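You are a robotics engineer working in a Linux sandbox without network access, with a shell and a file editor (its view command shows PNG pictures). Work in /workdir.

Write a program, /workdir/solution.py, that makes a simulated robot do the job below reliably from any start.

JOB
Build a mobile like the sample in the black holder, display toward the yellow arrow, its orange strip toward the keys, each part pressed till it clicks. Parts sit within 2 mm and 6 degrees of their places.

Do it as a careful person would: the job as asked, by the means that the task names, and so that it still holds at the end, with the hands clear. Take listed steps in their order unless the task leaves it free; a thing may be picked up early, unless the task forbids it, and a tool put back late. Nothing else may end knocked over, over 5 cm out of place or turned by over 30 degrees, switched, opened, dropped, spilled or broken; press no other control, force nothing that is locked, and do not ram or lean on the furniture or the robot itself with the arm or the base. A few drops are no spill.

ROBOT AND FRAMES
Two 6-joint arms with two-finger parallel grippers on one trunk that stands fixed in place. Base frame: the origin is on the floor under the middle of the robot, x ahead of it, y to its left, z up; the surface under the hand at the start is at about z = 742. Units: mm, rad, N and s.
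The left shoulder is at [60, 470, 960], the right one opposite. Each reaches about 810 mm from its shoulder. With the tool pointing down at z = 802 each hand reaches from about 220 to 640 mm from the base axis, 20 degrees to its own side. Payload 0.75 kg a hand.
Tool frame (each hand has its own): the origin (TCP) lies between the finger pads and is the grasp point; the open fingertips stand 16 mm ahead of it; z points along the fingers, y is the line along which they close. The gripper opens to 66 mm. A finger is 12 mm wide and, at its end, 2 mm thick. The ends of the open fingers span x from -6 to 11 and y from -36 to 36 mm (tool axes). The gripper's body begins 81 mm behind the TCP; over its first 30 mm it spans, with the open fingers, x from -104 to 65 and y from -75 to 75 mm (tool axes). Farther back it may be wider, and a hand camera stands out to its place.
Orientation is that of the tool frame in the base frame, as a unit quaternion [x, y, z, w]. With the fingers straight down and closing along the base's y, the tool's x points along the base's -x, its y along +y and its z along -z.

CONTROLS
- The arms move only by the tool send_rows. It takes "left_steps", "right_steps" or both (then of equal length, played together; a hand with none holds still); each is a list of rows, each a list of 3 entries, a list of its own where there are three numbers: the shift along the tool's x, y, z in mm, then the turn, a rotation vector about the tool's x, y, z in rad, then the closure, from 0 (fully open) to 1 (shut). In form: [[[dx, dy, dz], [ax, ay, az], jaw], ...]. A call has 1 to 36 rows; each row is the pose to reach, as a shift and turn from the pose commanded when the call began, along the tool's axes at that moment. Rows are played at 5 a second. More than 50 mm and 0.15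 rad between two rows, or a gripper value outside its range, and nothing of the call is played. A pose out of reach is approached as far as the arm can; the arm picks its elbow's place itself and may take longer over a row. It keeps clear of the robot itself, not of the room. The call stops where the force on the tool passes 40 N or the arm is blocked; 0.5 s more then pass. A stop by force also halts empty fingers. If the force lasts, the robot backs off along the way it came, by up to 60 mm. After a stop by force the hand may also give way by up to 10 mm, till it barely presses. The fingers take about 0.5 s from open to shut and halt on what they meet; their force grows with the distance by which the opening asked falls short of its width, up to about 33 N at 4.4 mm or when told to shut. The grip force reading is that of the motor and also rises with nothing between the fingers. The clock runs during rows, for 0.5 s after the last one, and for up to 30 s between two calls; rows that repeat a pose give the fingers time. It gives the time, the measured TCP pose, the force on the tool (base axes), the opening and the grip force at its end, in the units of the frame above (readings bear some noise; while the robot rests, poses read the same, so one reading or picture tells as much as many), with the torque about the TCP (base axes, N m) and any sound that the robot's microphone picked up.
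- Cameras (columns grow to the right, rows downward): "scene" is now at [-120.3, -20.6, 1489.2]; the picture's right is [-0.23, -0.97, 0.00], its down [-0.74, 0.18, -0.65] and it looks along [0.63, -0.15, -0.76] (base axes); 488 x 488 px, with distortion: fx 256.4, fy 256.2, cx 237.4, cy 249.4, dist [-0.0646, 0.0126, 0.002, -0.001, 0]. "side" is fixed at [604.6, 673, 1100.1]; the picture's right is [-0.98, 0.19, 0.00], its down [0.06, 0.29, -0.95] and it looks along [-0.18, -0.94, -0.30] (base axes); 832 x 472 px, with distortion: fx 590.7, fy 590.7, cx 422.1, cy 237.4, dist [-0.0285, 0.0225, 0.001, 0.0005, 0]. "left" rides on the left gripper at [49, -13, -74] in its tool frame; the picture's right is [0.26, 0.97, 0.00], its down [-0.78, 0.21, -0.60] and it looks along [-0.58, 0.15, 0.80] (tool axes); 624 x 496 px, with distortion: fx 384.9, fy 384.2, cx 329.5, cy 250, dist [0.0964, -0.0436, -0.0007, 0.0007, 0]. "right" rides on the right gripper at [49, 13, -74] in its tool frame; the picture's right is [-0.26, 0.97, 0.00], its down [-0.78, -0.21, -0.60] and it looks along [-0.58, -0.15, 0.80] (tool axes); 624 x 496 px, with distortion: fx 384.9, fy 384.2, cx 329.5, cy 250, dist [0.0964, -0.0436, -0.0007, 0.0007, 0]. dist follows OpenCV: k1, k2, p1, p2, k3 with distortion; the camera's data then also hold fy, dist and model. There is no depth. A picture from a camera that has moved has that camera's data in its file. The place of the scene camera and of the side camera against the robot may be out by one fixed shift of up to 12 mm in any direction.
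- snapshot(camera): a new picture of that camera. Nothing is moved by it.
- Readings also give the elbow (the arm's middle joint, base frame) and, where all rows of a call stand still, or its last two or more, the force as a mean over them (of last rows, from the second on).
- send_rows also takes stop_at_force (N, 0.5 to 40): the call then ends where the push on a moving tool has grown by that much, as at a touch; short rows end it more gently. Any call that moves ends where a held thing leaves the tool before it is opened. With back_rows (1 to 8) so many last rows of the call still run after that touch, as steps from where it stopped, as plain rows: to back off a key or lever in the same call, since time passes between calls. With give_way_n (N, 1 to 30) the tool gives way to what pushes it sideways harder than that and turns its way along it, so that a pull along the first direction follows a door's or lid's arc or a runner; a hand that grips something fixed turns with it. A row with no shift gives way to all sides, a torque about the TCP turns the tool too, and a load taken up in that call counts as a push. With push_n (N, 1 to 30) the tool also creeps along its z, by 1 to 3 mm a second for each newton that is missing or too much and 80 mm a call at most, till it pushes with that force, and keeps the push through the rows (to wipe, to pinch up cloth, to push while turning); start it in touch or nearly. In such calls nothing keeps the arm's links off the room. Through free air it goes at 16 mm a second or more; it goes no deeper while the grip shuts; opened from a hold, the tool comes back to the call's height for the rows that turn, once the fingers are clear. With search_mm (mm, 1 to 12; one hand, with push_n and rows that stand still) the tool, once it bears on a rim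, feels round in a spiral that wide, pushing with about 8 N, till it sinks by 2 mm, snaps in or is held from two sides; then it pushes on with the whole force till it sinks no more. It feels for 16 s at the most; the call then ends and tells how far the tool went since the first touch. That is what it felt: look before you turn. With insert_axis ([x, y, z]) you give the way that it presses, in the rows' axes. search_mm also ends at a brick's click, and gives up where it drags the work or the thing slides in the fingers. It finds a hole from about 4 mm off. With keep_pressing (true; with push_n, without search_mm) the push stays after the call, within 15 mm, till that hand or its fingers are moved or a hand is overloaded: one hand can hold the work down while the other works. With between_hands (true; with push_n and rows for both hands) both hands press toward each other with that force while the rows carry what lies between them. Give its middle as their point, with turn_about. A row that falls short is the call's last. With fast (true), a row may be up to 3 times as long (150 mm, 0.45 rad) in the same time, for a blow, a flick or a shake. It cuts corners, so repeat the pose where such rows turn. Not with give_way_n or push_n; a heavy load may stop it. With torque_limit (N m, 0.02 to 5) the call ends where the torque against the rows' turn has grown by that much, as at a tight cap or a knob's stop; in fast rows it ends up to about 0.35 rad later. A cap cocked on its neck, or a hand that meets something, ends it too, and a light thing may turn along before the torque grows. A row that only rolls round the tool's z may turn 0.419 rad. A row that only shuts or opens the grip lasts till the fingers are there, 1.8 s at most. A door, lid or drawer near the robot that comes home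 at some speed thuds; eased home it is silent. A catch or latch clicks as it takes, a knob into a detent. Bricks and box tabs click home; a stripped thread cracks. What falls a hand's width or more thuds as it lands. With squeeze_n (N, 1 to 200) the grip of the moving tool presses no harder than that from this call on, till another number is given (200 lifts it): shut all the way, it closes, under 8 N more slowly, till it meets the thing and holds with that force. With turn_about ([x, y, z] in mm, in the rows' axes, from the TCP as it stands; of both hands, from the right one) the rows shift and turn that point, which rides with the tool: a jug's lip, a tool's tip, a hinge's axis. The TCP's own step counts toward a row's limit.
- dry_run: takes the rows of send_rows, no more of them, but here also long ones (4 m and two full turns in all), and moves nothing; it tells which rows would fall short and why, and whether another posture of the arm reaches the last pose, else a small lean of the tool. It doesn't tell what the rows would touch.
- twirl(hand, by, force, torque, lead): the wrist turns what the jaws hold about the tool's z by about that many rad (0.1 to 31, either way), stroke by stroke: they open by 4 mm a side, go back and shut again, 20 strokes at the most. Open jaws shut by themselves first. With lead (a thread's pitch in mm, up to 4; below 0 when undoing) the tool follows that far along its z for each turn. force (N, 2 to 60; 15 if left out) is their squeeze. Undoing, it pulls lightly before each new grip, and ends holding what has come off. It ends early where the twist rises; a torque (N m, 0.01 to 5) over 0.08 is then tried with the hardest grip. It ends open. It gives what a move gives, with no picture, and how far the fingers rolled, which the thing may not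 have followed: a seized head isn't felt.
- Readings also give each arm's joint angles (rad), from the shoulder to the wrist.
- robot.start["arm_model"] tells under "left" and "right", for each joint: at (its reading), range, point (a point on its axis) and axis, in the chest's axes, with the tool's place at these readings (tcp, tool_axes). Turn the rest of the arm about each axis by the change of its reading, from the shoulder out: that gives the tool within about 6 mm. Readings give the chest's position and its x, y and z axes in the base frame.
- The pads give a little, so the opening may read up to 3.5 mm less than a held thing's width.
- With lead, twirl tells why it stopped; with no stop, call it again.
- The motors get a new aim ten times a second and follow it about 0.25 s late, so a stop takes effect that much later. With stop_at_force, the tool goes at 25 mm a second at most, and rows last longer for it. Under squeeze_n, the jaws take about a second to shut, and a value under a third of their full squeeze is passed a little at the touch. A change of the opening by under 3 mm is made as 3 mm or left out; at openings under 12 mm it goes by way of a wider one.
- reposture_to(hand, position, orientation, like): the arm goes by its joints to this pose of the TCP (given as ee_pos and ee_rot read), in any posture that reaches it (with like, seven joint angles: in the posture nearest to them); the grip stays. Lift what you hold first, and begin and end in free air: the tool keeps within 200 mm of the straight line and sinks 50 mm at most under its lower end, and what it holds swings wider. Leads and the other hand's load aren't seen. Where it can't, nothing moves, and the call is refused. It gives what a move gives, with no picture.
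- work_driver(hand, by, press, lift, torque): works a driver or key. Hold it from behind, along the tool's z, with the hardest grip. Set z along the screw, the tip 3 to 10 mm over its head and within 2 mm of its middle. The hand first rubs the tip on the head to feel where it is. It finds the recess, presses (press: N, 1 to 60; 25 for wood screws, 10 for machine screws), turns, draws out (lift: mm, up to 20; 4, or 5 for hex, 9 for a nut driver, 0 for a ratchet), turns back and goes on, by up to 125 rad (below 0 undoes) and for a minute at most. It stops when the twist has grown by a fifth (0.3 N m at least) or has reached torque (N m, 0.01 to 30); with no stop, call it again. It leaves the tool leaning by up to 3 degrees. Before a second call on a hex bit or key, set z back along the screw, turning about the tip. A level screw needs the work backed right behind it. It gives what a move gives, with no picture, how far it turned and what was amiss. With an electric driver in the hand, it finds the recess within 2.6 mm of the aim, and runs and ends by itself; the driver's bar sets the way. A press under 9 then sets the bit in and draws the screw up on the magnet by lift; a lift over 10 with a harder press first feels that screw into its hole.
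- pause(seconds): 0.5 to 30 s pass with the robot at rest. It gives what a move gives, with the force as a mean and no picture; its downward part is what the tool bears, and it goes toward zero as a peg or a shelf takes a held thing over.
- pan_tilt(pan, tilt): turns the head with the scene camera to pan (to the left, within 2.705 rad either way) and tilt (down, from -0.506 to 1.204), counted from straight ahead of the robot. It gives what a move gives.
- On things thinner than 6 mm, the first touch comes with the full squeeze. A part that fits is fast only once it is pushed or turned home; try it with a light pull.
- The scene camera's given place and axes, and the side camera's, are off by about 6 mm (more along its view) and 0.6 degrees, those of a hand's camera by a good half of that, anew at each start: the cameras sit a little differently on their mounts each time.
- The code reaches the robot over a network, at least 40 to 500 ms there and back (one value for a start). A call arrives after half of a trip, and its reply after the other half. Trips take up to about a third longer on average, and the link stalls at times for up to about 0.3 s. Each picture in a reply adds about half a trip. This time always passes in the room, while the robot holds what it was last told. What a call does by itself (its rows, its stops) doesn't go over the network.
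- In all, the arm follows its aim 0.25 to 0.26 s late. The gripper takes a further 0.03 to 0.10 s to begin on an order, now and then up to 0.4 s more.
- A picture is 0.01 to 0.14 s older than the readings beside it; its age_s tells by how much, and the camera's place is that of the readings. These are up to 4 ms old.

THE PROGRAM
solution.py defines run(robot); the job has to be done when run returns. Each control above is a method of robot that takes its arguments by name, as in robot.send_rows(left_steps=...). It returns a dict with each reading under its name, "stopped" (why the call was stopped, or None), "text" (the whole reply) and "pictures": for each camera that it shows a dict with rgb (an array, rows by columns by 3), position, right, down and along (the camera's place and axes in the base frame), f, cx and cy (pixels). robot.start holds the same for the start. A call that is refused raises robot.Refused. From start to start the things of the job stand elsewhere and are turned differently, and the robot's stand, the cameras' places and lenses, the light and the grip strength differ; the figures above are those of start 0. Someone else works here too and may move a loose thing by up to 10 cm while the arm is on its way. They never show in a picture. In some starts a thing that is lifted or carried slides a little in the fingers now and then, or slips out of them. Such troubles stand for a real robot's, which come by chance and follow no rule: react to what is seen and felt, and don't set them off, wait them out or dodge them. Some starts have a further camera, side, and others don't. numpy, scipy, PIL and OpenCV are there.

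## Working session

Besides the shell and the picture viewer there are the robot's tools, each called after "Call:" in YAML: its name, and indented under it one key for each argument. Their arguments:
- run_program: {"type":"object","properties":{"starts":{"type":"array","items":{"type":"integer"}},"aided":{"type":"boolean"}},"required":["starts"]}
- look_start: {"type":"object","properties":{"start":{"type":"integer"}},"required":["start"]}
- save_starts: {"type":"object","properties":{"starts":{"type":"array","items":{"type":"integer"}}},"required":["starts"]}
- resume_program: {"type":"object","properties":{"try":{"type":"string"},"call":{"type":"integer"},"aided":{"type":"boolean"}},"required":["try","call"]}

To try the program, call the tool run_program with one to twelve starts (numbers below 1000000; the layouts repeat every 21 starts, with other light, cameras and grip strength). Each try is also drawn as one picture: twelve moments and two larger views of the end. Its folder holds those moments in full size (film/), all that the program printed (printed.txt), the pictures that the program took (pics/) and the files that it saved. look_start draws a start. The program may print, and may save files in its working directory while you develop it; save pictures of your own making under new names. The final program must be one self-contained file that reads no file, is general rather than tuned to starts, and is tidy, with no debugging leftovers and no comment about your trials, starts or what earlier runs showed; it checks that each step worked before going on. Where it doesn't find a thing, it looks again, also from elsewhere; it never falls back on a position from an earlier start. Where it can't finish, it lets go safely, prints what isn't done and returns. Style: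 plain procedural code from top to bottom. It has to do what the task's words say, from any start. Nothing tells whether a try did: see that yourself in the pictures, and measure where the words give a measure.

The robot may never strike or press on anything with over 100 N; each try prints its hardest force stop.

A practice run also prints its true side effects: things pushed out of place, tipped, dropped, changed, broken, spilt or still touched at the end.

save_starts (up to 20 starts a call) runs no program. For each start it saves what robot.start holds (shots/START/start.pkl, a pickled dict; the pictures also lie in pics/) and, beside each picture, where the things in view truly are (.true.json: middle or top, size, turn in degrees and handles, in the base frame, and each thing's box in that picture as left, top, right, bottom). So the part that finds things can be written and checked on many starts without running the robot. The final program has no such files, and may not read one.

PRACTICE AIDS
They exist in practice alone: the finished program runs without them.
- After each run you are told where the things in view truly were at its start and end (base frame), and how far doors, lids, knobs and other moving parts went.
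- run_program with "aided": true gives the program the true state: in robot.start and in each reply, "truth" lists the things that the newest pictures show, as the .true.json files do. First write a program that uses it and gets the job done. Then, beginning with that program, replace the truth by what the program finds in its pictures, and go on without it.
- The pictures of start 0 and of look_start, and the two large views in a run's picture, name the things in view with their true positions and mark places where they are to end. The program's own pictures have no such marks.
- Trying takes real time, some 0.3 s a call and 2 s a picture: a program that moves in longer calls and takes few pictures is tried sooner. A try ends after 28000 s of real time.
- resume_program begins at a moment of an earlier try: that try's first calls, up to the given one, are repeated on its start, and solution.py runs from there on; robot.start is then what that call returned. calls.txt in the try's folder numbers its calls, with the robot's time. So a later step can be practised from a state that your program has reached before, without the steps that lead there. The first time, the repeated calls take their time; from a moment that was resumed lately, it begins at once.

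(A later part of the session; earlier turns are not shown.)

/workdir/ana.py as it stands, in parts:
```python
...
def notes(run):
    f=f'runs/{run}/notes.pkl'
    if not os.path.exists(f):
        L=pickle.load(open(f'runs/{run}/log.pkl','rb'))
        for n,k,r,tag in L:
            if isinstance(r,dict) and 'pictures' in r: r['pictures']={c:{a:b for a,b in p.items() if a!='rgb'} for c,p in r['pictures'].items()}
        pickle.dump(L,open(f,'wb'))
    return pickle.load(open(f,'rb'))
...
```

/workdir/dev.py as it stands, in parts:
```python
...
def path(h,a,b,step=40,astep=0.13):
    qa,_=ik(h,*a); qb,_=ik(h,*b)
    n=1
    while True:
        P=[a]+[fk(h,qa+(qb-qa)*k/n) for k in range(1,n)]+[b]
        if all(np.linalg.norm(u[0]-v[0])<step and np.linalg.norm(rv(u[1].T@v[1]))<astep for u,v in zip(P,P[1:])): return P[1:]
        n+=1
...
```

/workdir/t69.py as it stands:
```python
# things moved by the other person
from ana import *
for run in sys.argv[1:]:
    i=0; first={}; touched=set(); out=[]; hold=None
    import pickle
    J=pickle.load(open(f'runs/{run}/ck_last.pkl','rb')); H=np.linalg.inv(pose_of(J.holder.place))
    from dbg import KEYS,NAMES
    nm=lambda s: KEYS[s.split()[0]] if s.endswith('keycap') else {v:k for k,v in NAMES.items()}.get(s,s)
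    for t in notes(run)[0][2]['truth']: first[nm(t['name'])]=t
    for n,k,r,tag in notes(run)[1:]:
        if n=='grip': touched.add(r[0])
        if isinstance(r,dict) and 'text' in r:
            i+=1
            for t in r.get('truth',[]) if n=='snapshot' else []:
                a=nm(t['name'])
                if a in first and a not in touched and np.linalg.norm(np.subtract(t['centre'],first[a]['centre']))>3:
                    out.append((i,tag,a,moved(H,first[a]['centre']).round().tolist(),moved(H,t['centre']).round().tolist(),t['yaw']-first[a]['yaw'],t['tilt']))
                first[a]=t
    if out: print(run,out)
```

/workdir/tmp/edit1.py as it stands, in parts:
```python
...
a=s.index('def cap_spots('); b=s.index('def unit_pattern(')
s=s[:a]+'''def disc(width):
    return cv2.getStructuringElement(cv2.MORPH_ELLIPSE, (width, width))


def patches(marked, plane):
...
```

Call:
run_program:
  starts: [200,201,202,203,204,205,206,207,208,209,210,211]

```text
start 200: the program ran to its end; ended at 1825 s after 1069 calls; force stops 0; side effects: none; picture: runs/029_start200/film.png
truly, at the start (base frame, mm): keypad phone body middle [430.0, 91.0, 749.0], turned 74.0 degrees; small display middle [551.0, 118.0, 755.0], turned -67.0 degrees; call keycap middle [447.0, -106.0, 745.0], turned 61.0 degrees; end keycap middle [410.0, -134.0, 745.0], turned -49.0 degrees; one keycap middle [460.0, -291.0, 745.0], turned -178.0 degrees; two keycap middle [584.0, -299.0, 745.0], turned -27.0 degrees; three keycap middle [619.0, 83.0, 745.0], turned 60.0 degrees; four keycap middle [506.0, -107.0, 745.0], turned 118.0 degrees; five keycap middle [381.0, -250.0, 745.0], turned 62.0 degrees; six keycap middle [641.0, -272.0, 745.0], turned 77.0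 degrees; seven keycap middle [584.0, -121.0, 745.0], turned -24.0 degrees; eight keycap middle [417.0, -174.0, 745.0], turned 127.0 degrees; nine keycap middle [324.0, 51.0, 745.0], turned -126.0 degrees; star keycap middle [565.0, -171.0, 745.0], turned -179.0 degrees; zero keycap middle [349.0, -298.0, 745.0], turned 79.0 degrees; hash keycap middle [413.0, -258.0, 745.0], turned -59.0 degrees
truly, at the end (base frame, mm): keypad phone body middle [480.0, -30.0, 763.0], turned -90.0 degrees; small display middle [514.0, -30.0, 765.0], turned -89.0 degrees; call keycap middle [480.0, -14.0, 767.0], turned -90.0 degrees; end keycap middle [480.0, -47.0, 767.0], turned -90.0 degrees; one keycap middle [467.0, -14.0, 767.0], turned -90.0 degrees; two keycap middle [467.0, -30.0, 767.0], turned -91.0 degrees; three keycap middle [467.0, -47.0, 767.0], turned -90.0 degrees; four keycap middle [454.0, -14.0, 767.0], turned -90.0 degrees; five keycap middle [454.0, -30.0, 767.0], turned -90.0 degrees; six keycap middle [454.0, -47.0, 767.0], turned -90.0 degrees; seven keycap middle [441.0, -14.0, 767.0], turned -89.0 degrees; eight keycap middle [441.0, -30.0, 767.0], turned -90.0 degrees; nine keycap middle [441.0, -47.0, 767.0], turned -90.0 degrees; star keycap middle [428.0, -14.0, 767.0], turned -88.0 degrees; zero keycap middle [428.0, -30.0, 767.0], turned -90.0 degrees; hash keycap middle [428.0, -47.0, 767.0], turned -90.0 degrees

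start 201: the program ran to its end; ended at 1559 s after 908 calls; force stops 0; side effects: none; picture: runs/029_start201/film.png
truly, at the start (base frame, mm): keypad phone body middle [389.0, 84.0, 749.0], turned -89.0 degrees; small display middle [585.0, 104.0, 755.0], turned -90.0 degrees; call keycap middle [339.0, -216.0, 745.0], turned 124.0 degrees; end keycap middle [341.0, 8.0, 745.0], turned 24.0 degrees; one keycap middle [442.0, -428.0, 745.0], turned 162.0 degrees; two keycap middle [499.0, -102.0, 745.0], turned 92.0 degrees; three keycap middle [602.0, -47.0, 745.0], turned 137.0 degrees; four keycap middle [441.0, -387.0, 745.0], turned -162.0 degrees; five keycap middle [511.0, -170.0, 745.0], turned 28.0 degrees; six keycap middle [446.0, -146.0, 745.0], turned -144.0 degrees; seven keycap middle [450.0, -293.0, 745.0], turned 127.0 degrees; eight keycap middle [418.0, -113.0, 745.0], turned -164.0 degrees; nine keycap middle [611.0, -164.0, 745.0], turned -168.0 degrees; star keycap middle [562.0, -164.0, 745.0], turned -6.0 degrees; zero keycap middle [339.0, -252.0, 745.0], turned 60.0 degrees; hash keycap middle [340.0, -82.0, 745.0], turned 28.0 degrees
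truly, at the end (base frame, mm): keypad phone body middle [480.0, -30.0, 763.0], turned -90.0 degrees; small display middle [514.0, -30.0, 765.0], turned -90.0 degrees; call keycap middle [480.0, -14.0, 767.0], turned -89.0 degrees; end keycap middle [480.0, -47.0, 767.0], turned -91.0 degrees; one keycap middle [467.0, -14.0, 767.0], turned -90.0 degrees; two keycap middle [467.0, -30.0, 767.0], turned -91.0 degrees; three keycap middle [467.0, -47.0, 767.0], turned -90.0 degrees; four keycap middle [454.0, -14.0, 767.0], turned -89.0 degrees; five keycap middle [454.0, -30.0, 767.0], turned -90.0 degrees; six keycap middle [454.0, -47.0, 767.0], turned -90.0 degrees; seven keycap middle [441.0, -14.0, 767.0], turned -91.0 degrees; eight keycap middle [441.0, -30.0, 767.0], turned -90.0 degrees; nine keycap middle [441.0, -47.0, 767.0], turned -90.0 degrees; star keycap middle [428.0, -13.0, 767.0], turned -90.0 degrees; zero keycap middle [428.0, -30.0, 767.0], turned -90.0 degrees; hash keycap middle [428.0, -47.0, 767.0], turned -91.0 degrees

start 202: the program ran to its end; ended at 1664 s after 990 calls; force stops 0; side effects: none; picture: runs/029_start202/film.png
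truly, at the start (base frame, mm): keypad phone body middle [311.0, -111.0, 749.0], turned -1.0 degrees; small display middle [554.0, 55.0, 755.0], turned -111.0 degrees; call keycap middle [344.0, -317.0, 745.0], turned -60.0 degrees; end keycap middle [595.0, -161.0, 745.0], turned -53.0 degrees; one keycap middle [385.0, -451.0, 745.0], turned -25.0 degrees; two keycap middle [553.0, -107.0, 745.0], turned -174.0 degrees; three keycap middle [548.0, -279.0, 745.0], turned -74.0 degrees; four keycap middle [547.0, -144.0, 745.0], turned -30.0 degrees; five keycap middle [300.0, -7.0, 745.0], turned -100.0 degrees; six keycap middle [349.0, -403.0, 745.0], turned -56.0 degrees; seven keycap middle [390.0, -227.0, 745.0], turned -151.0 degrees; eight keycap middle [496.0, 25.0, 745.0], turned -1.0 degrees; nine keycap middle [396.0, 66.0, 745.0], turned -116.0 degrees; star keycap middle [474.0, -234.0, 745.0], turned 127.0 degrees; zero keycap middle [415.0, -173.0, 745.0], turned -147.0 degrees; hash keycap middle [265.0, -17.0, 745.0], turned -179.0 degrees
truly, at the end (base frame, mm): keypad phone body middle [430.0, -80.0, 763.0], turned -90.0 degrees; small display middle [464.0, -80.0, 765.0], turned -91.0 degrees; call keycap middle [430.0, -63.0, 767.0], turned -90.0 degrees; end keycap middle [430.0, -96.0, 767.0], turned -89.0 degrees; one keycap middle [417.0, -63.0, 767.0], turned -90.0 degrees; two keycap middle [417.0, -80.0, 767.0], turned -91.0 degrees; three keycap middle [417.0, -96.0, 767.0], turned -90.0 degrees; four keycap middle [404.0, -63.0, 767.0], turned -89.0 degrees; five keycap middle [404.0, -80.0, 767.0], turned -90.0 degrees; six keycap middle [404.0, -96.0, 767.0], turned -89.0 degrees; seven keycap middle [391.0, -63.0, 767.0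], turned -90.0 degrees; eight keycap middle [391.0, -80.0, 767.0], turned -90.0 degrees; nine keycap middle [391.0, -96.0, 767.0], turned -90.0 degrees; star keycap middle [378.0, -63.0, 767.0], turned -89.0 degrees; zero keycap middle [378.0, -80.0, 767.0], turned -89.0 degrees; hash keycap middle [378.0, -96.0, 767.0], turned -90.0 degrees

start 203: the program ran to its end; ended at 1949 s after 970 calls; force stops 0; side effects: none; picture: runs/029_start203/film.png
truly, at the start (base frame, mm): keypad phone body middle [278.0, 330.0, 749.0], turned 60.0 degrees; small display middle [370.0, 241.0, 755.0], turned -19.0 degrees; call keycap middle [526.0, 42.0, 745.0], turned 88.0 degrees; end keycap middle [494.0, -159.0, 745.0], turned -36.0 degrees; one keycap middle [573.0, -199.0, 745.0], turned -145.0 degrees; two keycap middle [389.0, -79.0, 745.0], turned -20.0 degrees; three keycap middle [409.0, 190.0, 745.0], turned 85.0 degrees; four keycap middle [573.0, -41.0, 745.0], turned 0.0 degrees; five keycap middle [425.0, -44.0, 745.0], turned -114.0 degrees; six keycap middle [493.0, 129.0, 745.0], turned -78.0 degrees; seven keycap middle [240.0, 41.0, 745.0], turned -27.0 degrees; eight keycap middle [268.0, 58.0, 745.0], turned -21.0 degrees; nine keycap middle [455.0, -133.0, 745.0], turned 175.0 degrees; star keycap middle [329.0, -72.0, 745.0], turned -22.0 degrees; zero keycap middle [235.0, -12.0, 745.0], turned 44.0 degrees; hash keycap middle [541.0, -133.0, 745.0], turned 69.0 degrees
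truly, at the end (base frame, mm): keypad phone body middle [396.0, 71.0, 763.0], turned -45.0 degrees; small display middle [420.0, 95.0, 765.0], turned -45.0 degrees; call keycap middle [384.0, 82.0, 767.0], turned -45.0 degrees; end keycap middle [408.0, 59.0, 767.0], turned -46.0 degrees; one keycap middle [375.0, 73.0, 767.0], turned -45.0 degrees; two keycap middle [387.0, 62.0, 767.0], turned -47.0 degrees; three keycap middle [399.0, 50.0, 767.0], turned -44.0 degrees; four keycap middle [366.0, 64.0, 767.0], turned -45.0 degrees; five keycap middle [378.0, 52.0, 767.0], turned -47.0 degrees; six keycap middle [389.0, 41.0, 767.0], turned -45.0 degrees; seven keycap middle [357.0, 55.0, 767.0], turned -44.0 degrees; eight keycap middle [369.0, 43.0, 767.0], turned -44.0 degrees; nine keycap middle [380.0, 31.0, 767.0], turned -45.0 degrees; star keycap middle [348.0, 46.0, 767.0], turned -43.0 degrees; zero keycap middle [359.0, 34.0, 767.0], turned -46.0 degrees; hash keycap middle [371.0, 22.0, 767.0], turned -45.0 degrees

start 204: the program ran to its end; ended at 1991 s after 1119 calls; force stops 0; side effects: none; picture: runs/029_start204/film.png
truly, at the start (base frame, mm): keypad phone body middle [313.0, 36.0, 749.0], turned -42.0 degrees; small display middle [353.0, 153.0, 755.0], turned -34.0 degrees; call keycap middle [608.0, -177.0, 745.0], turned -8.0 degrees; end keycap middle [479.0, 149.0, 745.0], turned 149.0 degrees; one keycap middle [530.0, -82.0, 745.0], turned 92.0 degrees; two keycap middle [315.0, -45.0, 745.0], turned -149.0 degrees; three keycap middle [543.0, -121.0, 745.0], turned -45.0 degrees; four keycap middle [564.0, 27.0, 745.0], turned 95.0 degrees; five keycap middle [406.0, -139.0, 745.0], turned -81.0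 degrees; six keycap middle [610.0, -123.0, 745.0], turned -87.0 degrees; seven keycap middle [657.0, -185.0, 745.0], turned 160.0 degrees; nine keycap middle [439.0, 186.0, 745.0], turned 94.0 degrees; star keycap middle [576.0, -235.0, 745.0], turned 92.0 degrees; zero keycap middle [260.0, 101.0, 745.0], turned 122.0 degrees; hash keycap middle [580.0, 71.0, 745.0], turned -23.0 degrees; red front cover middle [246.0, 204.0, 745.0], turned -59.0 degrees
truly, at the end (base frame, mm): keypad phone body middle [432.0, 35.0, 763.0], turned -45.0 degrees; small display middle [456.0, 59.0, 765.0], turned -46.0 degrees; call keycap middle [420.0, 47.0, 767.0], turned -45.0 degrees; end keycap middle [443.0, 23.0, 767.0], turned -45.0 degrees; one keycap middle [411.0, 38.0, 767.0], turned -45.0 degrees; two keycap middle [422.0, 26.0, 767.0], turned -46.0 degrees; three keycap middle [434.0, 14.0, 767.0], turned -44.0 degrees; four keycap middle [401.0, 28.0, 767.0], turned -45.0 degrees; five keycap middle [413.0, 17.0, 767.0], turned -45.0 degrees; six keycap middle [425.0, 5.0, 767.0], turned -45.0 degrees; seven keycap middle [392.0, 19.0, 767.0], turned -46.0 degrees; eight keycap middle [404.0, 8.0, 767.0], turned -45.0 degrees; nine keycap middle [416.0, -4.0, 767.0], turned -45.0 degrees; star keycap middle [383.0, 10.0, 767.0], turned -45.0 degrees; zero keycap middle [395.0, -2.0, 767.0], turned -46.0 degrees; hash keycap middle [407.0, -13.0, 767.0], turned -45.0 degrees

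start 205: the program ran to its end; ended at 1766 s after 969 calls; force stops 0; side effects: none; picture: runs/029_start205/film.png
truly, at the start (base frame, mm): keypad phone body middle [313.0, -37.0, 749.0], turned -141.0 degrees; small display middle [419.0, 263.0, 755.0], turned -42.0 degrees; call keycap middle [542.0, -105.0, 745.0], turned 81.0 degrees; end keycap middle [265.0, 63.0, 745.0], turned 19.0 degrees; one keycap middle [547.0, -211.0, 745.0], turned 171.0 degrees; two keycap middle [429.0, -1.0, 745.0], turned 144.0 degrees; three keycap middle [522.0, -75.0, 745.0], turned 139.0 degrees; four keycap middle [392.0, -93.0, 745.0], turned -102.0 degrees; five keycap middle [463.0, -24.0, 745.0], turned -34.0 degrees; six keycap middle [559.0, -138.0, 745.0], turned -94.0 degrees; seven keycap middle [456.0, 24.0, 745.0], turned -44.0 degrees; eight keycap middle [358.0, 159.0, 745.0], turned -67.0 degrees; nine keycap middle [466.0, -130.0, 745.0], turned 148.0 degrees; star keycap middle [596.0, -3.0, 745.0], turned 60.0 degrees; zero keycap middle [510.0, 46.0, 745.0], turned -26.0 degrees; hash keycap middle [304.0, 128.0, 745.0], turned 93.0 degrees
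truly, at the end (base frame, mm): keypad phone body middle [396.0, 70.0, 763.0], turned -45.0 degrees; small display middle [420.0, 94.0, 765.0], turned -45.0 degrees; call keycap middle [384.0, 82.0, 767.0], turned -45.0 degrees; end keycap middle [407.0, 59.0, 767.0], turned -45.0 degrees; one keycap middle [375.0, 73.0, 767.0], turned -44.0 degrees; two keycap middle [387.0, 61.0, 767.0], turned -45.0 degrees; three keycap middle [398.0, 50.0, 767.0], turned -44.0 degrees; four keycap middle [366.0, 64.0, 767.0], turned -45.0 degrees; five keycap middle [377.0, 52.0, 767.0], turned -45.0 degrees; six keycap middle [389.0, 40.0, 767.0], turned -44.0 degrees; seven keycap middle [356.0, 55.0, 767.0], turned -45.0 degrees; eight keycap middle [368.0, 43.0, 767.0], turned -44.0 degrees; nine keycap middle [380.0, 31.0, 767.0], turned -45.0 degrees; star keycap middle [347.0, 45.0, 767.0], turned -45.0 degrees; zero keycap middle [359.0, 34.0, 767.0], turned -45.0 degrees; hash keycap middle [371.0, 22.0, 767.0], turned -46.0 degrees
8: the 8 did not go into its seat

start 206: the program ran to its end; ended at 1497 s after 887 calls; force stops 0; side effects: none; picture: runs/029_start206/film.png
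truly, at the start (base frame, mm): keypad phone body middle [344.0, 88.0, 749.0], turned 104.0 degrees; small display middle [500.0, 103.0, 755.0], turned -54.0 degrees; call keycap middle [398.0, -178.0, 745.0], turned 128.0 degrees; end keycap middle [455.0, -318.0, 745.0], turned 122.0 degrees; one keycap middle [371.0, -237.0, 745.0], turned 32.0 degrees; two keycap middle [248.0, 47.0, 745.0], turned -40.0 degrees; three keycap middle [382.0, -114.0, 745.0], turned -84.0 degrees; four keycap middle [260.0, -156.0, 745.0], turned -82.0 degrees; five keycap middle [205.0, -56.0, 745.0], turned 135.0 degrees; six keycap middle [249.0, -2.0, 745.0], turned 148.0 degrees; seven keycap middle [350.0, -271.0, 745.0], turned 57.0 degrees; eight keycap middle [292.0, -124.0, 745.0], turned -121.0 degrees; nine keycap middle [450.0, -259.0, 745.0], turned -14.0 degrees; star keycap middle [524.0, -145.0, 745.0], turned 23.0 degrees; zero keycap middle [225.0, -284.0, 745.0], turned 54.0 degrees; hash keycap middle [446.0, 34.0, 745.0], turned -164.0 degrees
truly, at the end (base frame, mm): keypad phone body middle [380.0, -30.0, 763.0], turned -90.0 degrees; small display middle [414.0, -30.0, 765.0], turned -90.0 degrees; call keycap middle [380.0, -13.0, 767.0], turned -90.0 degrees; end keycap middle [380.0, -46.0, 767.0], turned -91.0 degrees; one keycap middle [367.0, -13.0, 767.0], turned -91.0 degrees; two keycap middle [367.0, -30.0, 767.0], turned -90.0 degrees; three keycap middle [367.0, -46.0, 767.0], turned -90.0 degrees; four keycap middle [354.0, -13.0, 767.0], turned -89.0 degrees; five keycap middle [354.0, -30.0, 767.0], turned -90.0 degrees; six keycap middle [354.0, -46.0, 767.0], turned -89.0 degrees; seven keycap middle [341.0, -13.0, 767.0], turned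 -90.0 degrees; eight keycap middle [341.0, -30.0, 767.0], turned -89.0 degrees; nine keycap middle [341.0, -46.0, 767.0], turned -90.0 degrees; star keycap middle [328.0, -13.0, 767.0], turned -90.0 degrees; zero keycap middle [328.0, -30.0, 767.0], turned -90.0 degrees; hash keycap middle [328.0, -46.0, 767.0], turned -90.0 degrees
7: the 7 slipped out of the fingers

start 207: the program ran to its end; ended at 1801 s after 1078 calls; force stops 0; side effects: none; picture: runs/029_start207/film.png
truly, at the start (base frame, mm): keypad phone body middle [305.0, 28.0, 749.0], turned -45.0 degrees; small display middle [387.0, 182.0, 755.0], turned -78.0 degrees; call keycap middle [428.0, -185.0, 745.0], turned 58.0 degrees; end keycap middle [524.0, -316.0, 745.0], turned -87.0 degrees; one keycap middle [541.0, -283.0, 745.0], turned 173.0 degrees; two keycap middle [469.0, 109.0, 745.0], turned -153.0 degrees; three keycap middle [480.0, -156.0, 745.0], turned -178.0 degrees; four keycap middle [566.0, -53.0, 745.0], turned 177.0 degrees; five keycap middle [520.0, -127.0, 745.0], turned 1.0 degrees; six keycap middle [611.0, -74.0, 745.0], turned 67.0 degrees; seven keycap middle [542.0, -152.0, 745.0], turned -52.0 degrees; eight keycap middle [619.0, -212.0, 745.0], turned 167.0 degrees; nine keycap middle [643.0, -154.0, 745.0], turned 127.0 degrees; star keycap middle [615.0, -385.0, 745.0], turned -71.0 degrees; zero keycap middle [506.0, -68.0, 745.0], turned -114.0 degrees; hash keycap middle [710.0, -198.0, 745.0], turned -106.0 degrees
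truly, at the end (base frame, mm): keypad phone body middle [467.0, -1.0, 763.0], turned -45.0 degrees; small display middle [491.0, 24.0, 765.0], turned -45.0 degrees; call keycap middle [455.0, 11.0, 767.0], turned -45.0 degrees; end keycap middle [478.0, -12.0, 767.0], turned -46.0 degrees; one keycap middle [446.0, 2.0, 767.0], turned -45.0 degrees; two keycap middle [457.0, -10.0, 767.0], turned -45.0 degrees; three keycap middle [469.0, -21.0, 767.0], turned -45.0 degrees; four keycap middle [437.0, -7.0, 767.0], turned -45.0 degrees; five keycap middle [448.0, -19.0, 767.0], turned -45.0 degrees; six keycap middle [460.0, -31.0, 767.0], turned -45.0 degrees; seven keycap middle [427.0, -16.0, 767.0], turned -45.0 degrees; eight keycap middle [439.0, -28.0, 767.0], turned -45.0 degrees; nine keycap middle [451.0, -40.0, 767.0], turned -45.0 degrees; star keycap middle [418.0, -26.0, 767.0], turned -47.0 degrees; zero keycap middle [430.0, -37.0, 767.0], turned -45.0 degrees; hash keycap middle [442.0, -49.0, 767.0], turned -45.0 degrees
#: the fingers missed the #

start 208: the program ran to its end; ended at 1682 s after 854 calls; force stops 0; side effects: none; picture: runs/029_start208/film.png
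truly, at the start (base frame, mm): keypad phone body middle [419.0, 94.0, 749.0], turned -80.0 degrees; small display middle [576.0, 134.0, 755.0], turned -77.0 degrees; call keycap middle [631.0, -240.0, 745.0], turned 159.0 degrees; end keycap middle [522.0, -240.0, 745.0], turned -112.0 degrees; one keycap middle [494.0, -146.0, 745.0], turned 175.0 degrees; two keycap middle [364.0, -16.0, 745.0], turned -166.0 degrees; three keycap middle [518.0, -415.0, 745.0], turned -121.0 degrees; four keycap middle [388.0, -132.0, 745.0], turned 179.0 degrees; five keycap middle [422.0, -343.0, 745.0], turned -170.0 degrees; six keycap middle [411.0, -264.0, 745.0], turned -146.0 degrees; seven keycap middle [377.0, -387.0, 745.0], turned -155.0 degrees; eight keycap middle [524.0, -159.0, 745.0], turned 104.0 degrees; nine keycap middle [325.0, 24.0, 745.0], turned 178.0 degrees; star keycap middle [444.0, -160.0, 745.0], turned -10.0 degrees; zero keycap middle [401.0, -210.0, 745.0], turned 138.0 degrees; hash keycap middle [357.0, -235.0, 745.0], turned 178.0 degrees
truly, at the end (base frame, mm): keypad phone body middle [480.0, -30.0, 763.0], turned -90.0 degrees; small display middle [514.0, -30.0, 765.0], turned -90.0 degrees; call keycap middle [480.0, -14.0, 767.0], turned -90.0 degrees; end keycap middle [480.0, -47.0, 767.0], turned -91.0 degrees; one keycap middle [467.0, -14.0, 767.0], turned -89.0 degrees; two keycap middle [467.0, -30.0, 767.0], turned -90.0 degrees; three keycap middle [467.0, -47.0, 767.0], turned -90.0 degrees; four keycap middle [454.0, -14.0, 767.0], turned -90.0 degrees; five keycap middle [454.0, -30.0, 767.0], turned -91.0 degrees; six keycap middle [454.0, -47.0, 767.0], turned -90.0 degrees; seven keycap middle [441.0, -14.0, 767.0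], turned -89.0 degrees; eight keycap middle [441.0, -30.0, 767.0], turned -90.0 degrees; nine keycap middle [441.0, -47.0, 767.0], turned -91.0 degrees; star keycap middle [428.0, -14.0, 767.0], turned -90.0 degrees; zero keycap middle [428.0, -30.0, 767.0], turned -90.0 degrees; hash keycap middle [428.0, -47.0, 767.0], turned -90.0 degrees

start 209: the program ran to its end; ended at 2023 s after 974 calls; force stops 0; side effects: none; picture: runs/029_start209/film.png
truly, at the start (base frame, mm): keypad phone body middle [433.0, 77.0, 749.0], turned -118.0 degrees; small display middle [559.0, 146.0, 755.0], turned -76.0 degrees; call keycap middle [325.0, -138.0, 745.0], turned 36.0 degrees; end keycap middle [319.0, 64.0, 745.0], turned 168.0 degrees; one keycap middle [540.0, -117.0, 745.0], turned -48.0 degrees; two keycap middle [485.0, -366.0, 745.0], turned -43.0 degrees; three keycap middle [522.0, -386.0, 745.0], turned -65.0 degrees; four keycap middle [398.0, -347.0, 745.0], turned 120.0 degrees; five keycap middle [354.0, -273.0, 745.0], turned 97.0 degrees; six keycap middle [326.0, 9.0, 745.0], turned 103.0 degrees; seven keycap middle [339.0, -80.0, 745.0], turned 164.0 degrees; eight keycap middle [383.0, -214.0, 745.0], turned -143.0 degrees; nine keycap middle [328.0, -311.0, 745.0], turned 58.0 degrees; star keycap middle [384.0, -103.0, 745.0], turned 131.0 degrees; zero keycap middle [569.0, -229.0, 745.0], turned 21.0 degrees; hash keycap middle [478.0, -256.0, 745.0], turned 165.0 degrees
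truly, at the end (base frame, mm): keypad phone body middle [480.0, -30.0, 763.0], turned -90.0 degrees; small display middle [514.0, -30.0, 765.0], turned -90.0 degrees; call keycap middle [480.0, -14.0, 767.0], turned -90.0 degrees; end keycap middle [480.0, -47.0, 767.0], turned -90.0 degrees; one keycap middle [467.0, -14.0, 767.0], turned -90.0 degrees; two keycap middle [467.0, -30.0, 767.0], turned -90.0 degrees; three keycap middle [467.0, -47.0, 767.0], turned -90.0 degrees; four keycap middle [454.0, -14.0, 767.0], turned -89.0 degrees; five keycap middle [454.0, -30.0, 767.0], turned -91.0 degrees; six keycap middle [454.0, -47.0, 767.0], turned -90.0 degrees; seven keycap middle [441.0, -14.0, 767.0], turned -90.0 degrees; eight keycap middle [441.0, -30.0, 767.0], turned -90.0 degrees; nine keycap middle [441.0, -47.0, 767.0], turned -90.0 degrees; star keycap middle [428.0, -14.0, 767.0], turned -90.0 degrees; zero keycap middle [428.0, -30.0, 767.0], turned -90.0 degrees; hash keycap middle [428.0, -47.0, 767.0], turned -90.0 degrees

start 210: the program ran to its end; ended at 1729 s after 1037 calls; force stops 0; side effects: none; picture: runs/029_start210/film.png
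truly, at the start (base frame, mm): keypad phone body middle [438.0, 146.0, 749.0], turned -51.0 degrees; small display middle [618.0, 91.0, 755.0], turned -74.0 degrees; call keycap middle [353.0, 1.0, 745.0], turned 52.0 degrees; end keycap middle [517.0, -417.0, 745.0], turned 163.0 degrees; one keycap middle [426.0, -372.0, 745.0], turned -48.0 degrees; two keycap middle [627.0, -231.0, 745.0], turned -168.0 degrees; three keycap middle [344.0, -256.0, 745.0], turned 147.0 degrees; four keycap middle [569.0, -333.0, 745.0], turned 0.0 degrees; five keycap middle [332.0, -296.0, 745.0], turned -147.0 degrees; six keycap middle [602.0, -158.0, 745.0], turned 93.0 degrees; seven keycap middle [482.0, -167.0, 745.0], turned -166.0 degrees; eight keycap middle [314.0, 50.0, 745.0], turned -2.0 degrees; nine keycap middle [420.0, -198.0, 745.0], turned 152.0 degrees; star keycap middle [570.0, -156.0, 745.0], turned 108.0 degrees; zero keycap middle [539.0, 98.0, 745.0], turned 138.0 degrees; hash keycap middle [297.0, -202.0, 745.0], turned -150.0 degrees
truly, at the end (base frame, mm): keypad phone body middle [480.0, -30.0, 763.0], turned -90.0 degrees; small display middle [514.0, -30.0, 765.0], turned -90.0 degrees; call keycap middle [480.0, -13.0, 767.0], turned -89.0 degrees; end keycap middle [480.0, -46.0, 767.0], turned -90.0 degrees; one keycap middle [467.0, -13.0, 767.0], turned -89.0 degrees; two keycap middle [467.0, -30.0, 767.0], turned -90.0 degrees; three keycap middle [467.0, -46.0, 767.0], turned -91.0 degrees; four keycap middle [454.0, -13.0, 767.0], turned -89.0 degrees; five keycap middle [454.0, -30.0, 767.0], turned -89.0 degrees; six keycap middle [454.0, -46.0, 767.0], turned -91.0 degrees; seven keycap middle [441.0, -13.0, 767.0], turned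 -90.0 degrees; eight keycap middle [441.0, -30.0, 767.0], turned -90.0 degrees; nine keycap middle [441.0, -46.0, 767.0], turned -89.0 degrees; star keycap middle [428.0, -13.0, 767.0], turned -91.0 degrees; zero keycap middle [428.0, -30.0, 767.0], turned -90.0 degrees; hash keycap middle [428.0, -46.0, 767.0], turned -90.0 degrees
end: the end slipped out of the fingers

start 211: the program ran to its end; ended at 1699 s after 972 calls; force stops 0; side effects: none; picture: runs/029_start211/film.png
truly, at the start (base frame, mm): keypad phone body middle [259.0, 42.0, 749.0], turned -46.0 degrees; small display middle [378.0, 123.0, 755.0], turned -49.0 degrees; call keycap middle [524.0, 82.0, 745.0], turned 21.0 degrees; end keycap middle [508.0, -164.0, 745.0], turned -119.0 degrees; one keycap middle [463.0, -103.0, 745.0], turned 51.0 degrees; two keycap middle [424.0, 176.0, 745.0], turned -74.0 degrees; three keycap middle [314.0, -71.0, 745.0], turned -105.0 degrees; four keycap middle [475.0, -198.0, 745.0], turned -163.0 degrees; five keycap middle [514.0, -239.0, 745.0], turned 59.0 degrees; six keycap middle [525.0, -15.0, 745.0], turned -125.0 degrees; seven keycap middle [510.0, -87.0, 745.0], turned -30.0 degrees; eight keycap middle [404.0, -102.0, 745.0], turned -97.0 degrees; nine keycap middle [357.0, 216.0, 745.0], turned -105.0 degrees; star keycap middle [364.0, -38.0, 745.0], turned 171.0 degrees; zero keycap middle [585.0, 46.0, 745.0], turned -102.0 degrees; hash keycap middle [469.0, 194.0, 745.0], turned 122.0 degrees
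truly, at the end (base frame, mm): keypad phone body middle [431.0, 36.0, 763.0], turned -45.0 degrees; small display middle [455.0, 60.0, 765.0], turned -45.0 degrees; call keycap middle [419.0, 47.0, 767.0], turned -44.0 degrees; end keycap middle [443.0, 24.0, 767.0], turned -45.0 degrees; one keycap middle [410.0, 38.0, 767.0], turned -46.0 degrees; two keycap middle [422.0, 26.0, 767.0], turned -45.0 degrees; three keycap middle [434.0, 15.0, 767.0], turned -45.0 degrees; four keycap middle [401.0, 29.0, 767.0], turned -45.0 degrees; five keycap middle [413.0, 17.0, 767.0], turned -45.0 degrees; six keycap middle [425.0, 6.0, 767.0], turned -46.0 degrees; seven keycap middle [392.0, 20.0, 767.0], turned -45.0 degrees; eight keycap middle [404.0, 8.0, 767.0], turned -47.0 degrees; nine keycap middle [415.0, -4.0, 767.0], turned -45.0 degrees; star keycap middle [383.0, 11.0, 767.0], turned -45.0 degrees; zero keycap middle [394.0, -1.0, 767.0], turned -45.0 degrees; hash keycap middle [406.0, -13.0, 767.0], turned -46.0 degrees
```

```bash
cd /workdir; cp solution.py final_029.py; ls runs/029_start200 runs/029_start200/film; ls runs/029_start200/pics | tail -5; tail -5 runs/029_start200/calls.txt
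```

```text
runs/029_start200:
calls.txt
film
film.png
pics
printed.txt
solution.py

runs/029_start200/film:
00_0s.png
01_61s.png
02_102s.png
03_178s.png
04_303s.png
05_423s.png
06_648s.png
07_844s.png
08_1043s.png
09_1283s.png
10_1497s.png
11_1825s.png
973_right.png
981_right.json
981_right.png
994_right.json
994_right.png
1065 1814.2 s send_rows
1066 1814.3 s snapshot
1067 1818.4 s send_rows
1068 1821.8 s send_rows
1069 1825.2 s send_rows
```

View /workdir/runs/029_start200/film.png

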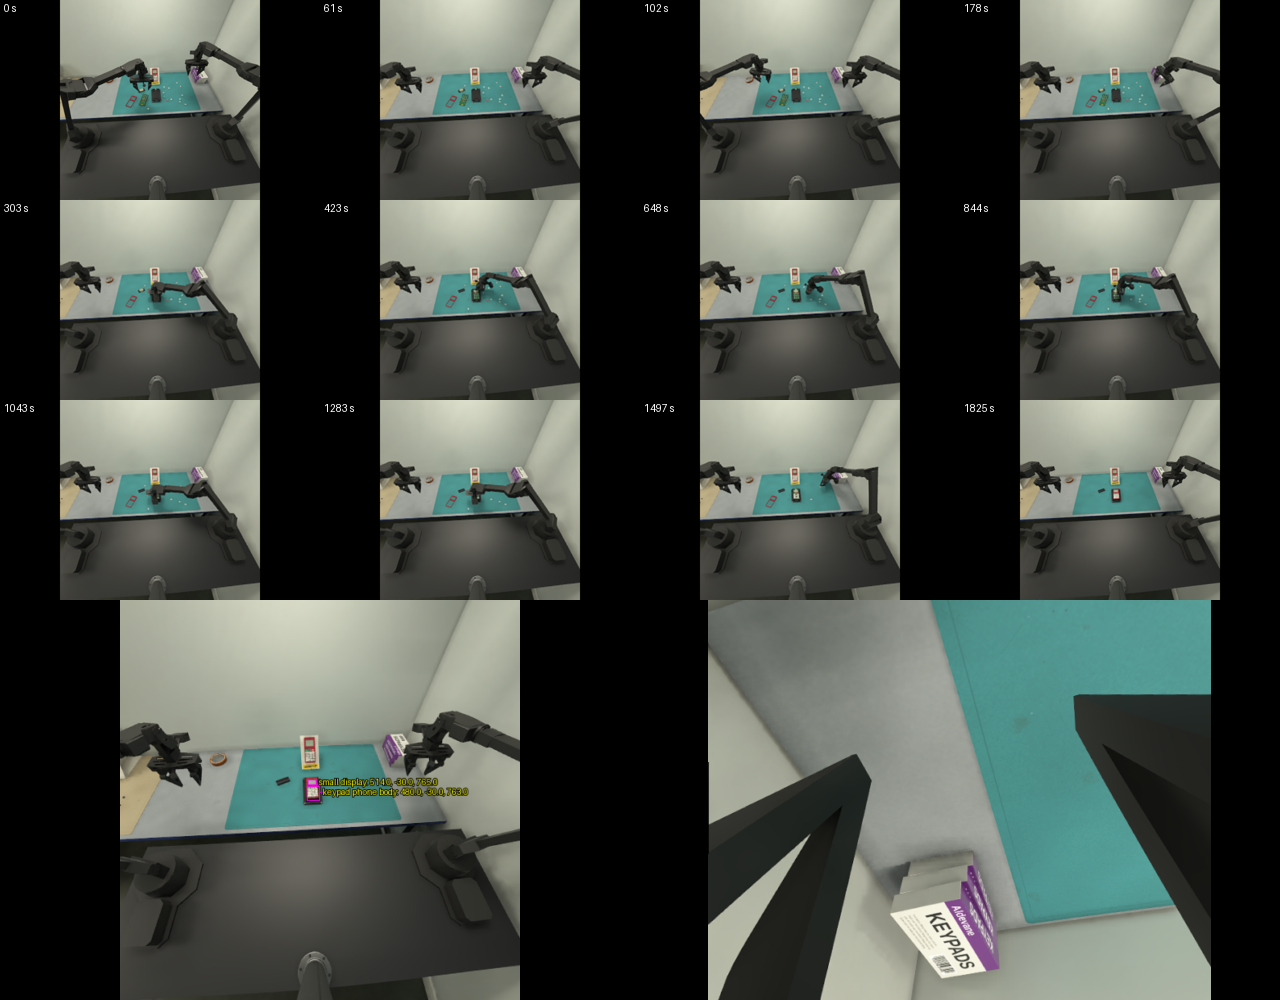

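```bash
cd /workdir; cat > t76.py <<'E'
# last hand pictures of runs, cropped round the red cover
import sys,glob,cv2,numpy as np,os
ims=[]
for d in sorted(glob.glob(f'runs/{sys.argv[1]}_*')):
    f=max((f for f in glob.glob(d+'/pics/*.png') if f.endswith(('left.png','right.png'))),key=lambda f:int(os.path.basename(f).split('_')[0]))
    im=cv2.imread(f); x=im.astype(float)+5; m=((x[...,2]>1.4*x[...,1])&(x[...,0]>0.9*x[...,1])).astype(np.uint8)
    m=cv2.morphologyEx(m,cv2.MORPH_CLOSE,np.ones((25,25))); n,l,st,c=cv2.connectedComponentsWithStats(m)
    k=min(range(1,n),key=lambda i:np.hypot(*(c[i]-(330,170)))-np.sqrt(st[i,4]))
    im=cv2.resize(cv2.getRectSubPix(im,(250,250),tuple(c[k])),(450,450),interpolation=cv2.INTER_CUBIC); im=(255*(im/255)**0.8).astype(np.uint8)
    cv2.putText(im,d[5:]+' '+os.path.basename(f),(5,18),0,0.55,(0,255,255),2); ims.append(im)
ims+=[0*ims[0]]*(-len(ims)%4)
cv2.imwrite('tmp/a.png',np.vstack([np.hstack(ims[i:i+4]) for i in range(0,len(ims),4)]))
E
python t76.py 029
```

```text
(no output)
```

View /workdir/tmp/a.png

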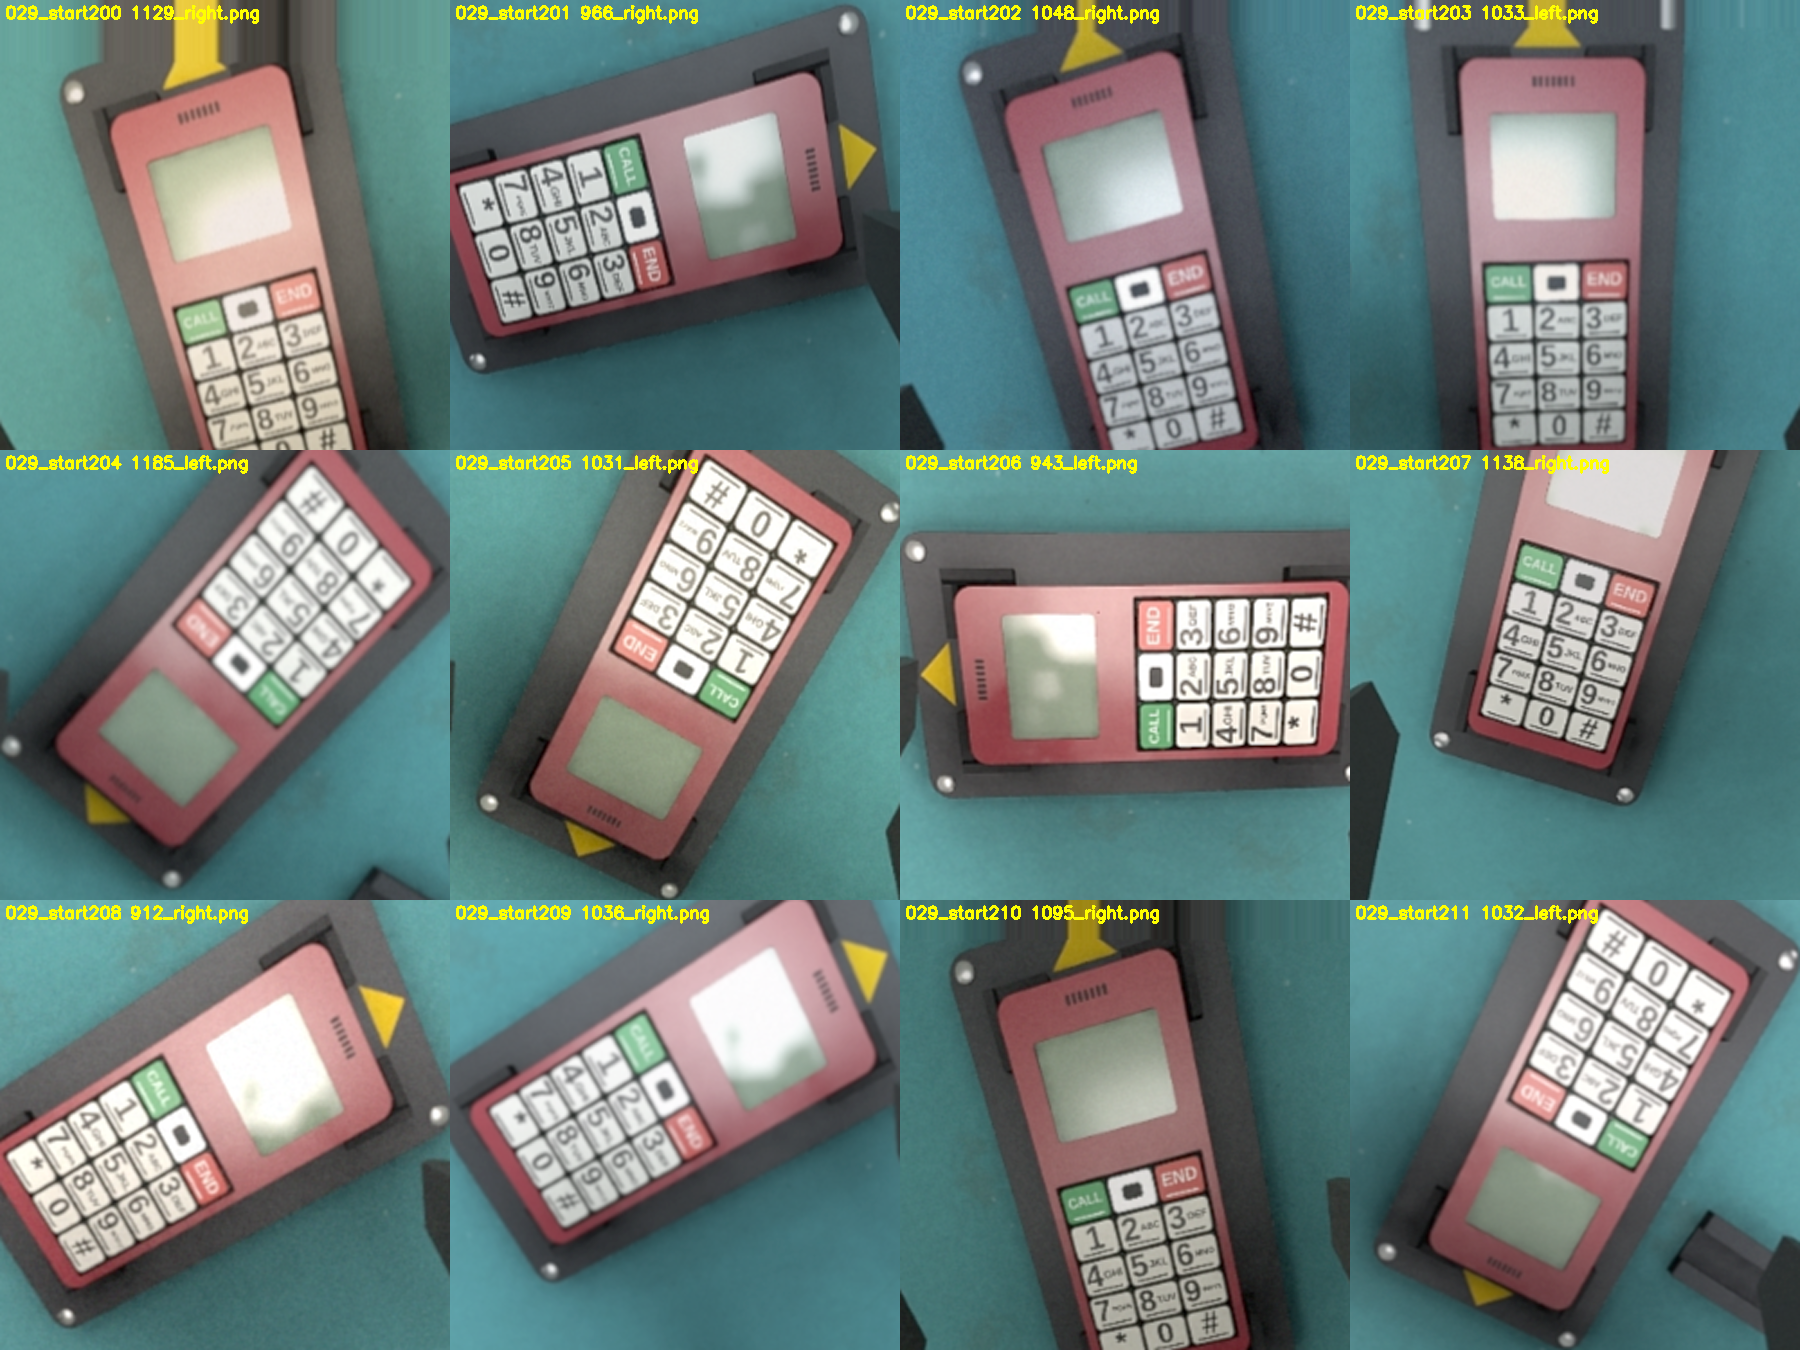

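```bash
cd /workdir; cat > t77.py <<'E'
from ana import *
import glob
for run in sorted(glob.glob('runs/02[78]_*')):
    run=run[5:]; last=None; snaps=0; body=None; pushes=[]; after=None
    for n,k,r,tag in notes(run):
        if tag=='cover' and n=='push': pushes.append((r[1][1],round(r[2][2],1),r[3]))
        if isinstance(r,dict) and 'text' in r and tag=='cover':
            snaps+=r['text'].partition('heard:')[2].count('snap')
            for t in r.get('truth',[]) or []:
                if 'cover' in t['name']: last=(t['centre'],t['yaw'],t['tilt'],t['foot_top_z'],snaps)
                if 'body' in t['name']: body=(t['centre'],t['yaw'])
    print(run,snaps,last,body,pushes)
E
OPENBLAS_NUM_THREADS=1 python t77.py | cut -c1-200; awk 'length>120{print FILENAME":"FNR": "$0}' src/*.py | grep -v "# dev"
```

```text
027_start100 1 None ([397.0, 71.0, 763.0], -45.0) [(16, np.float64(0.0), 0), (24, np.float64(0.5), 1)]
027_start101 1 None ([380.0, -29.0, 763.0], -90.0) [(16, np.float64(-0.5), 0), (24, np.float64(0.7), 1)]
027_start102 0 None None []
027_start103 1 None ([480.0, -30.0, 763.0], -90.0) [(16, np.float64(0.1), 0), (24, np.float64(0.8), 1)]
027_start104 1 None ([480.0, -30.0, 763.0], -90.0) [(16, np.float64(-0.3), 0), (24, np.float64(0.5), 1)]
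027_start105 1 None ([480.0, -30.0, 763.0], -90.0) [(16, np.float64(0.1), 0), (24, np.float64(0.7), 1)]
027_start106 1 None ([431.0, 35.0, 763.0], -45.0) [(16, np.float64(0.4), 0), (24, np.float64(1.1), 1)]
027_start107 1 None ([480.0, -30.0, 763.0], -90.0) [(16, np.float64(0.3), 0), (24, np.float64(1.2), 1)]
027_start108 1 None ([431.0, 35.0, 763.0], -45.0) [(16, np.float64(-0.4), 0), (24, np.float64(0.4), 1)]
027_start109 1 None ([431.0, 106.0, 763.0], -45.0) [(16, np.float64(-0.0), 0), (24, np.float64(1.0), 1)]
027_start110 1 None ([480.0, -30.0, 763.0], -90.0) [(16, np.float64(-0.5), 0), (24, np.float64(0.3), 1)]
027_start111 1 None ([480.0, -30.0, 763.0], -90.0) [(16, np.float64(-0.1), 0), (24, np.float64(0.8), 1)]
028_start112 1 None ([480.0, -30.0, 763.0], -90.0) [(16, np.float64(0.3), 0), (24, np.float64(1.0), 1)]
028_start113 1 None ([480.0, -30.0, 763.0], -90.0) [(16, np.float64(-0.1), 0), (24, np.float64(0.9), 1)]
028_start114 0 None None []
028_start115 0 None None []
028_start116 0 None None []
028_start117 1 None ([480.0, -30.0, 763.0], -90.0) [(16, np.float64(-0.2), 0), (24, np.float64(0.4), 1)]
028_start118 1 None ([430.0, -80.0, 763.0], -90.0) [(16, np.float64(0.3), 0), (24, np.float64(1.1), 1)]
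028_start119 1 None ([396.0, 71.0, 763.0], -45.0) [(16, np.float64(-0.1), 0), (24, np.float64(0.4), 0), (32, np.float64(1.4), 1)]
028_start120 1 None ([432.0, 35.0, 763.0], -45.0) [(16, np.float64(-0.3), 0), (24, np.float64(0.3), 1)]
028_start121 1 None ([396.0, 70.0, 763.0], -45.0) [(16, np.float64(0.0), 0), (24, np.float64(1.0), 1)]
028_start122 1 None ([380.0, -30.0, 763.0], -90.0) [(16, np.float64(0.5), 0), (24, np.float64(1.3), 1)]
028_start123 1 None ([467.0, 0.0, 763.0], -45.0) [(16, np.float64(0.1), 0), (24, np.float64(0.9), 1)]
src/c_vision.py:136:     rgb = cv2.GaussianBlur(cv2.resize(rgb, (count, count), interpolation=cv2.INTER_AREA), (0, 0), 0.6).transpose(2, 0, 1)
src/c_vision.py:226:     windows = np.lib.stride_tricks.sliding_window_view(greys, (31, 42), (1, 2))[:, ::stride, ::stride, ::stride, ::stride]
src/c_vision.py:253:     return max((seek_cap(view, match.pose @ frame(turn=Z * turn), match.key) for match in rough[:4] for turn in (0, np.pi)),
src/e_motion.py:207:     lifts = np.array([next((lift for lift in np.arange(0, 0.6, 0.015) if room(joints - lift * np.eye(6)[1]) > least), 0.6)
src/f_survey.py:141:             if pose[2, 2] > (0.85 if lost else 0.97) and on_bench(job, pose[:3, 3]) and not blocked(job, view, pose[:3, 3])
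src/f_survey.py:165:     known = [part_points(part, pose_of(part.place)) for part in job.parts.values() if part.place and part.name not in but]
src/f_survey.py:265:             if within_range(joints) and joints[2] > 0.45 and min(gap(points, boxes), points[:, 2].min() - job.mat_z) > 40:
src/f_survey.py:364:     return min(worth_trying(job, spots), key=lambda spot: distance(spot, about) - spot[:3, 0] @ about[:3, 0], default=None)
src/f_survey.py:379:     """Look over the mat till the part is found. Gives the pose of a keycap that can't be read, if one turns up first."""
src/g_assemble.py:12: TIGHT_SPOTS = [(np.linspace(-0.55, 0.55, 23), (0, 0, 0), 11)] + [(SKEWS, (x, 0, z), 7) for z in (0, 1.7) for x in (0, -4, 4)]
src/g_assemble.py:71:                   for cramped in [not opens_freely(seat @ grip.tool, grip.across - 1, low)] for arm in job.arms.values())
src/g_assemble.py:110:             onward = min(cost + work_cost(job, arm, pose @ grip.tool, grip.opening, tall, low) for cost, arm, grip in ends)
src/g_assemble.py:137:         plans += [(cost + onward + work_cost(job, arm, spot @ grip.tool, grip.opening, tall, low) + DETOUR, arm, grip, False)
src/g_assemble.py:448:         print(f"Stopped: {trouble}. Not fitted:", ", ".join(part.name for part in job.parts.values() if not part.seated))
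```

```bash
cd /workdir; OPENBLAS_NUM_THREADS=1 python t69.py $(ls runs | grep -E "^02[5678]_") 2>&1 | cut -c1-260
```

```text
025_start19 [(398, '4', '4', [103.0, -98.0, 2.0], [19.0, -142.0, 2.0], -304.0, 0)]
026_start20 [(500, '5', '*', [79.0, -97.0, 2.0], [6.0, -132.0, 2.0], 13.0, 0)]
026_start24 [(97, 'body', 'body', [-121.0, -102.0, 8.0], [-114.0, -46.0, 8.0], 0.0, 0)]
026_start29 [(282, 'call', '7', [141.0, 10.0, 2.0], [156.0, -57.0, 2.0], 21.0, 0)]
026_start31 [(464, '4', '9', [121.0, -11.0, 1.0], [97.0, -73.0, 1.0], 36.0, 0)]
026_start36 [(175, 'call', 'call', [272.0, -31.0, 2.0], [331.0, -68.0, 2.0], 12.0, 0), (180, 'call', 'stock carton', [501.0, 227.0, 42.0], [503.0, 224.0, 72.0], 2.0, 0), (665, '7', 'stock carton', [503.0, 224.0, 72.0], [501.0, 227.0, 42.0], -2.0, 0)]
026_start4 [(219, 'end', 'end', [74.0, 17.0, 1.0], [86.0, -37.0, 1.0], -3.0, 0)]
027_start100 [(260, '4', '7', [75.0, 10.0, 2.0], [131.0, 4.0, 2.0], -10.0, 0)]
027_start101 [(503, '3', '3', [88.0, -3.0, 2.0], [161.0, -37.0, 2.0], 16.0, 0)]
027_start105 [(213, 'end', 'end', [387.0, 41.0, 3.0], [423.0, -44.0, 1.0], 14.0, 0)]
027_start109 [(209, 'end', 'end', [74.0, 17.0, 1.0], [93.0, -47.0, 1.0], -3.0, 0)]
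027_start111 [(312, 'end', '9', [8.0, -135.0, 3.0], [-41.0, -108.0, 3.0], -12.0, 0)]
028_start113 [(363, '4', '4', [59.0, -133.0, 2.0], [135.0, -160.0, 2.0], 9.0, 0)]
028_start120 [(373, 'body', '4', [97.0, 83.0, 2.0], [128.0, 81.0, 3.0], -64.0, 4)]
```

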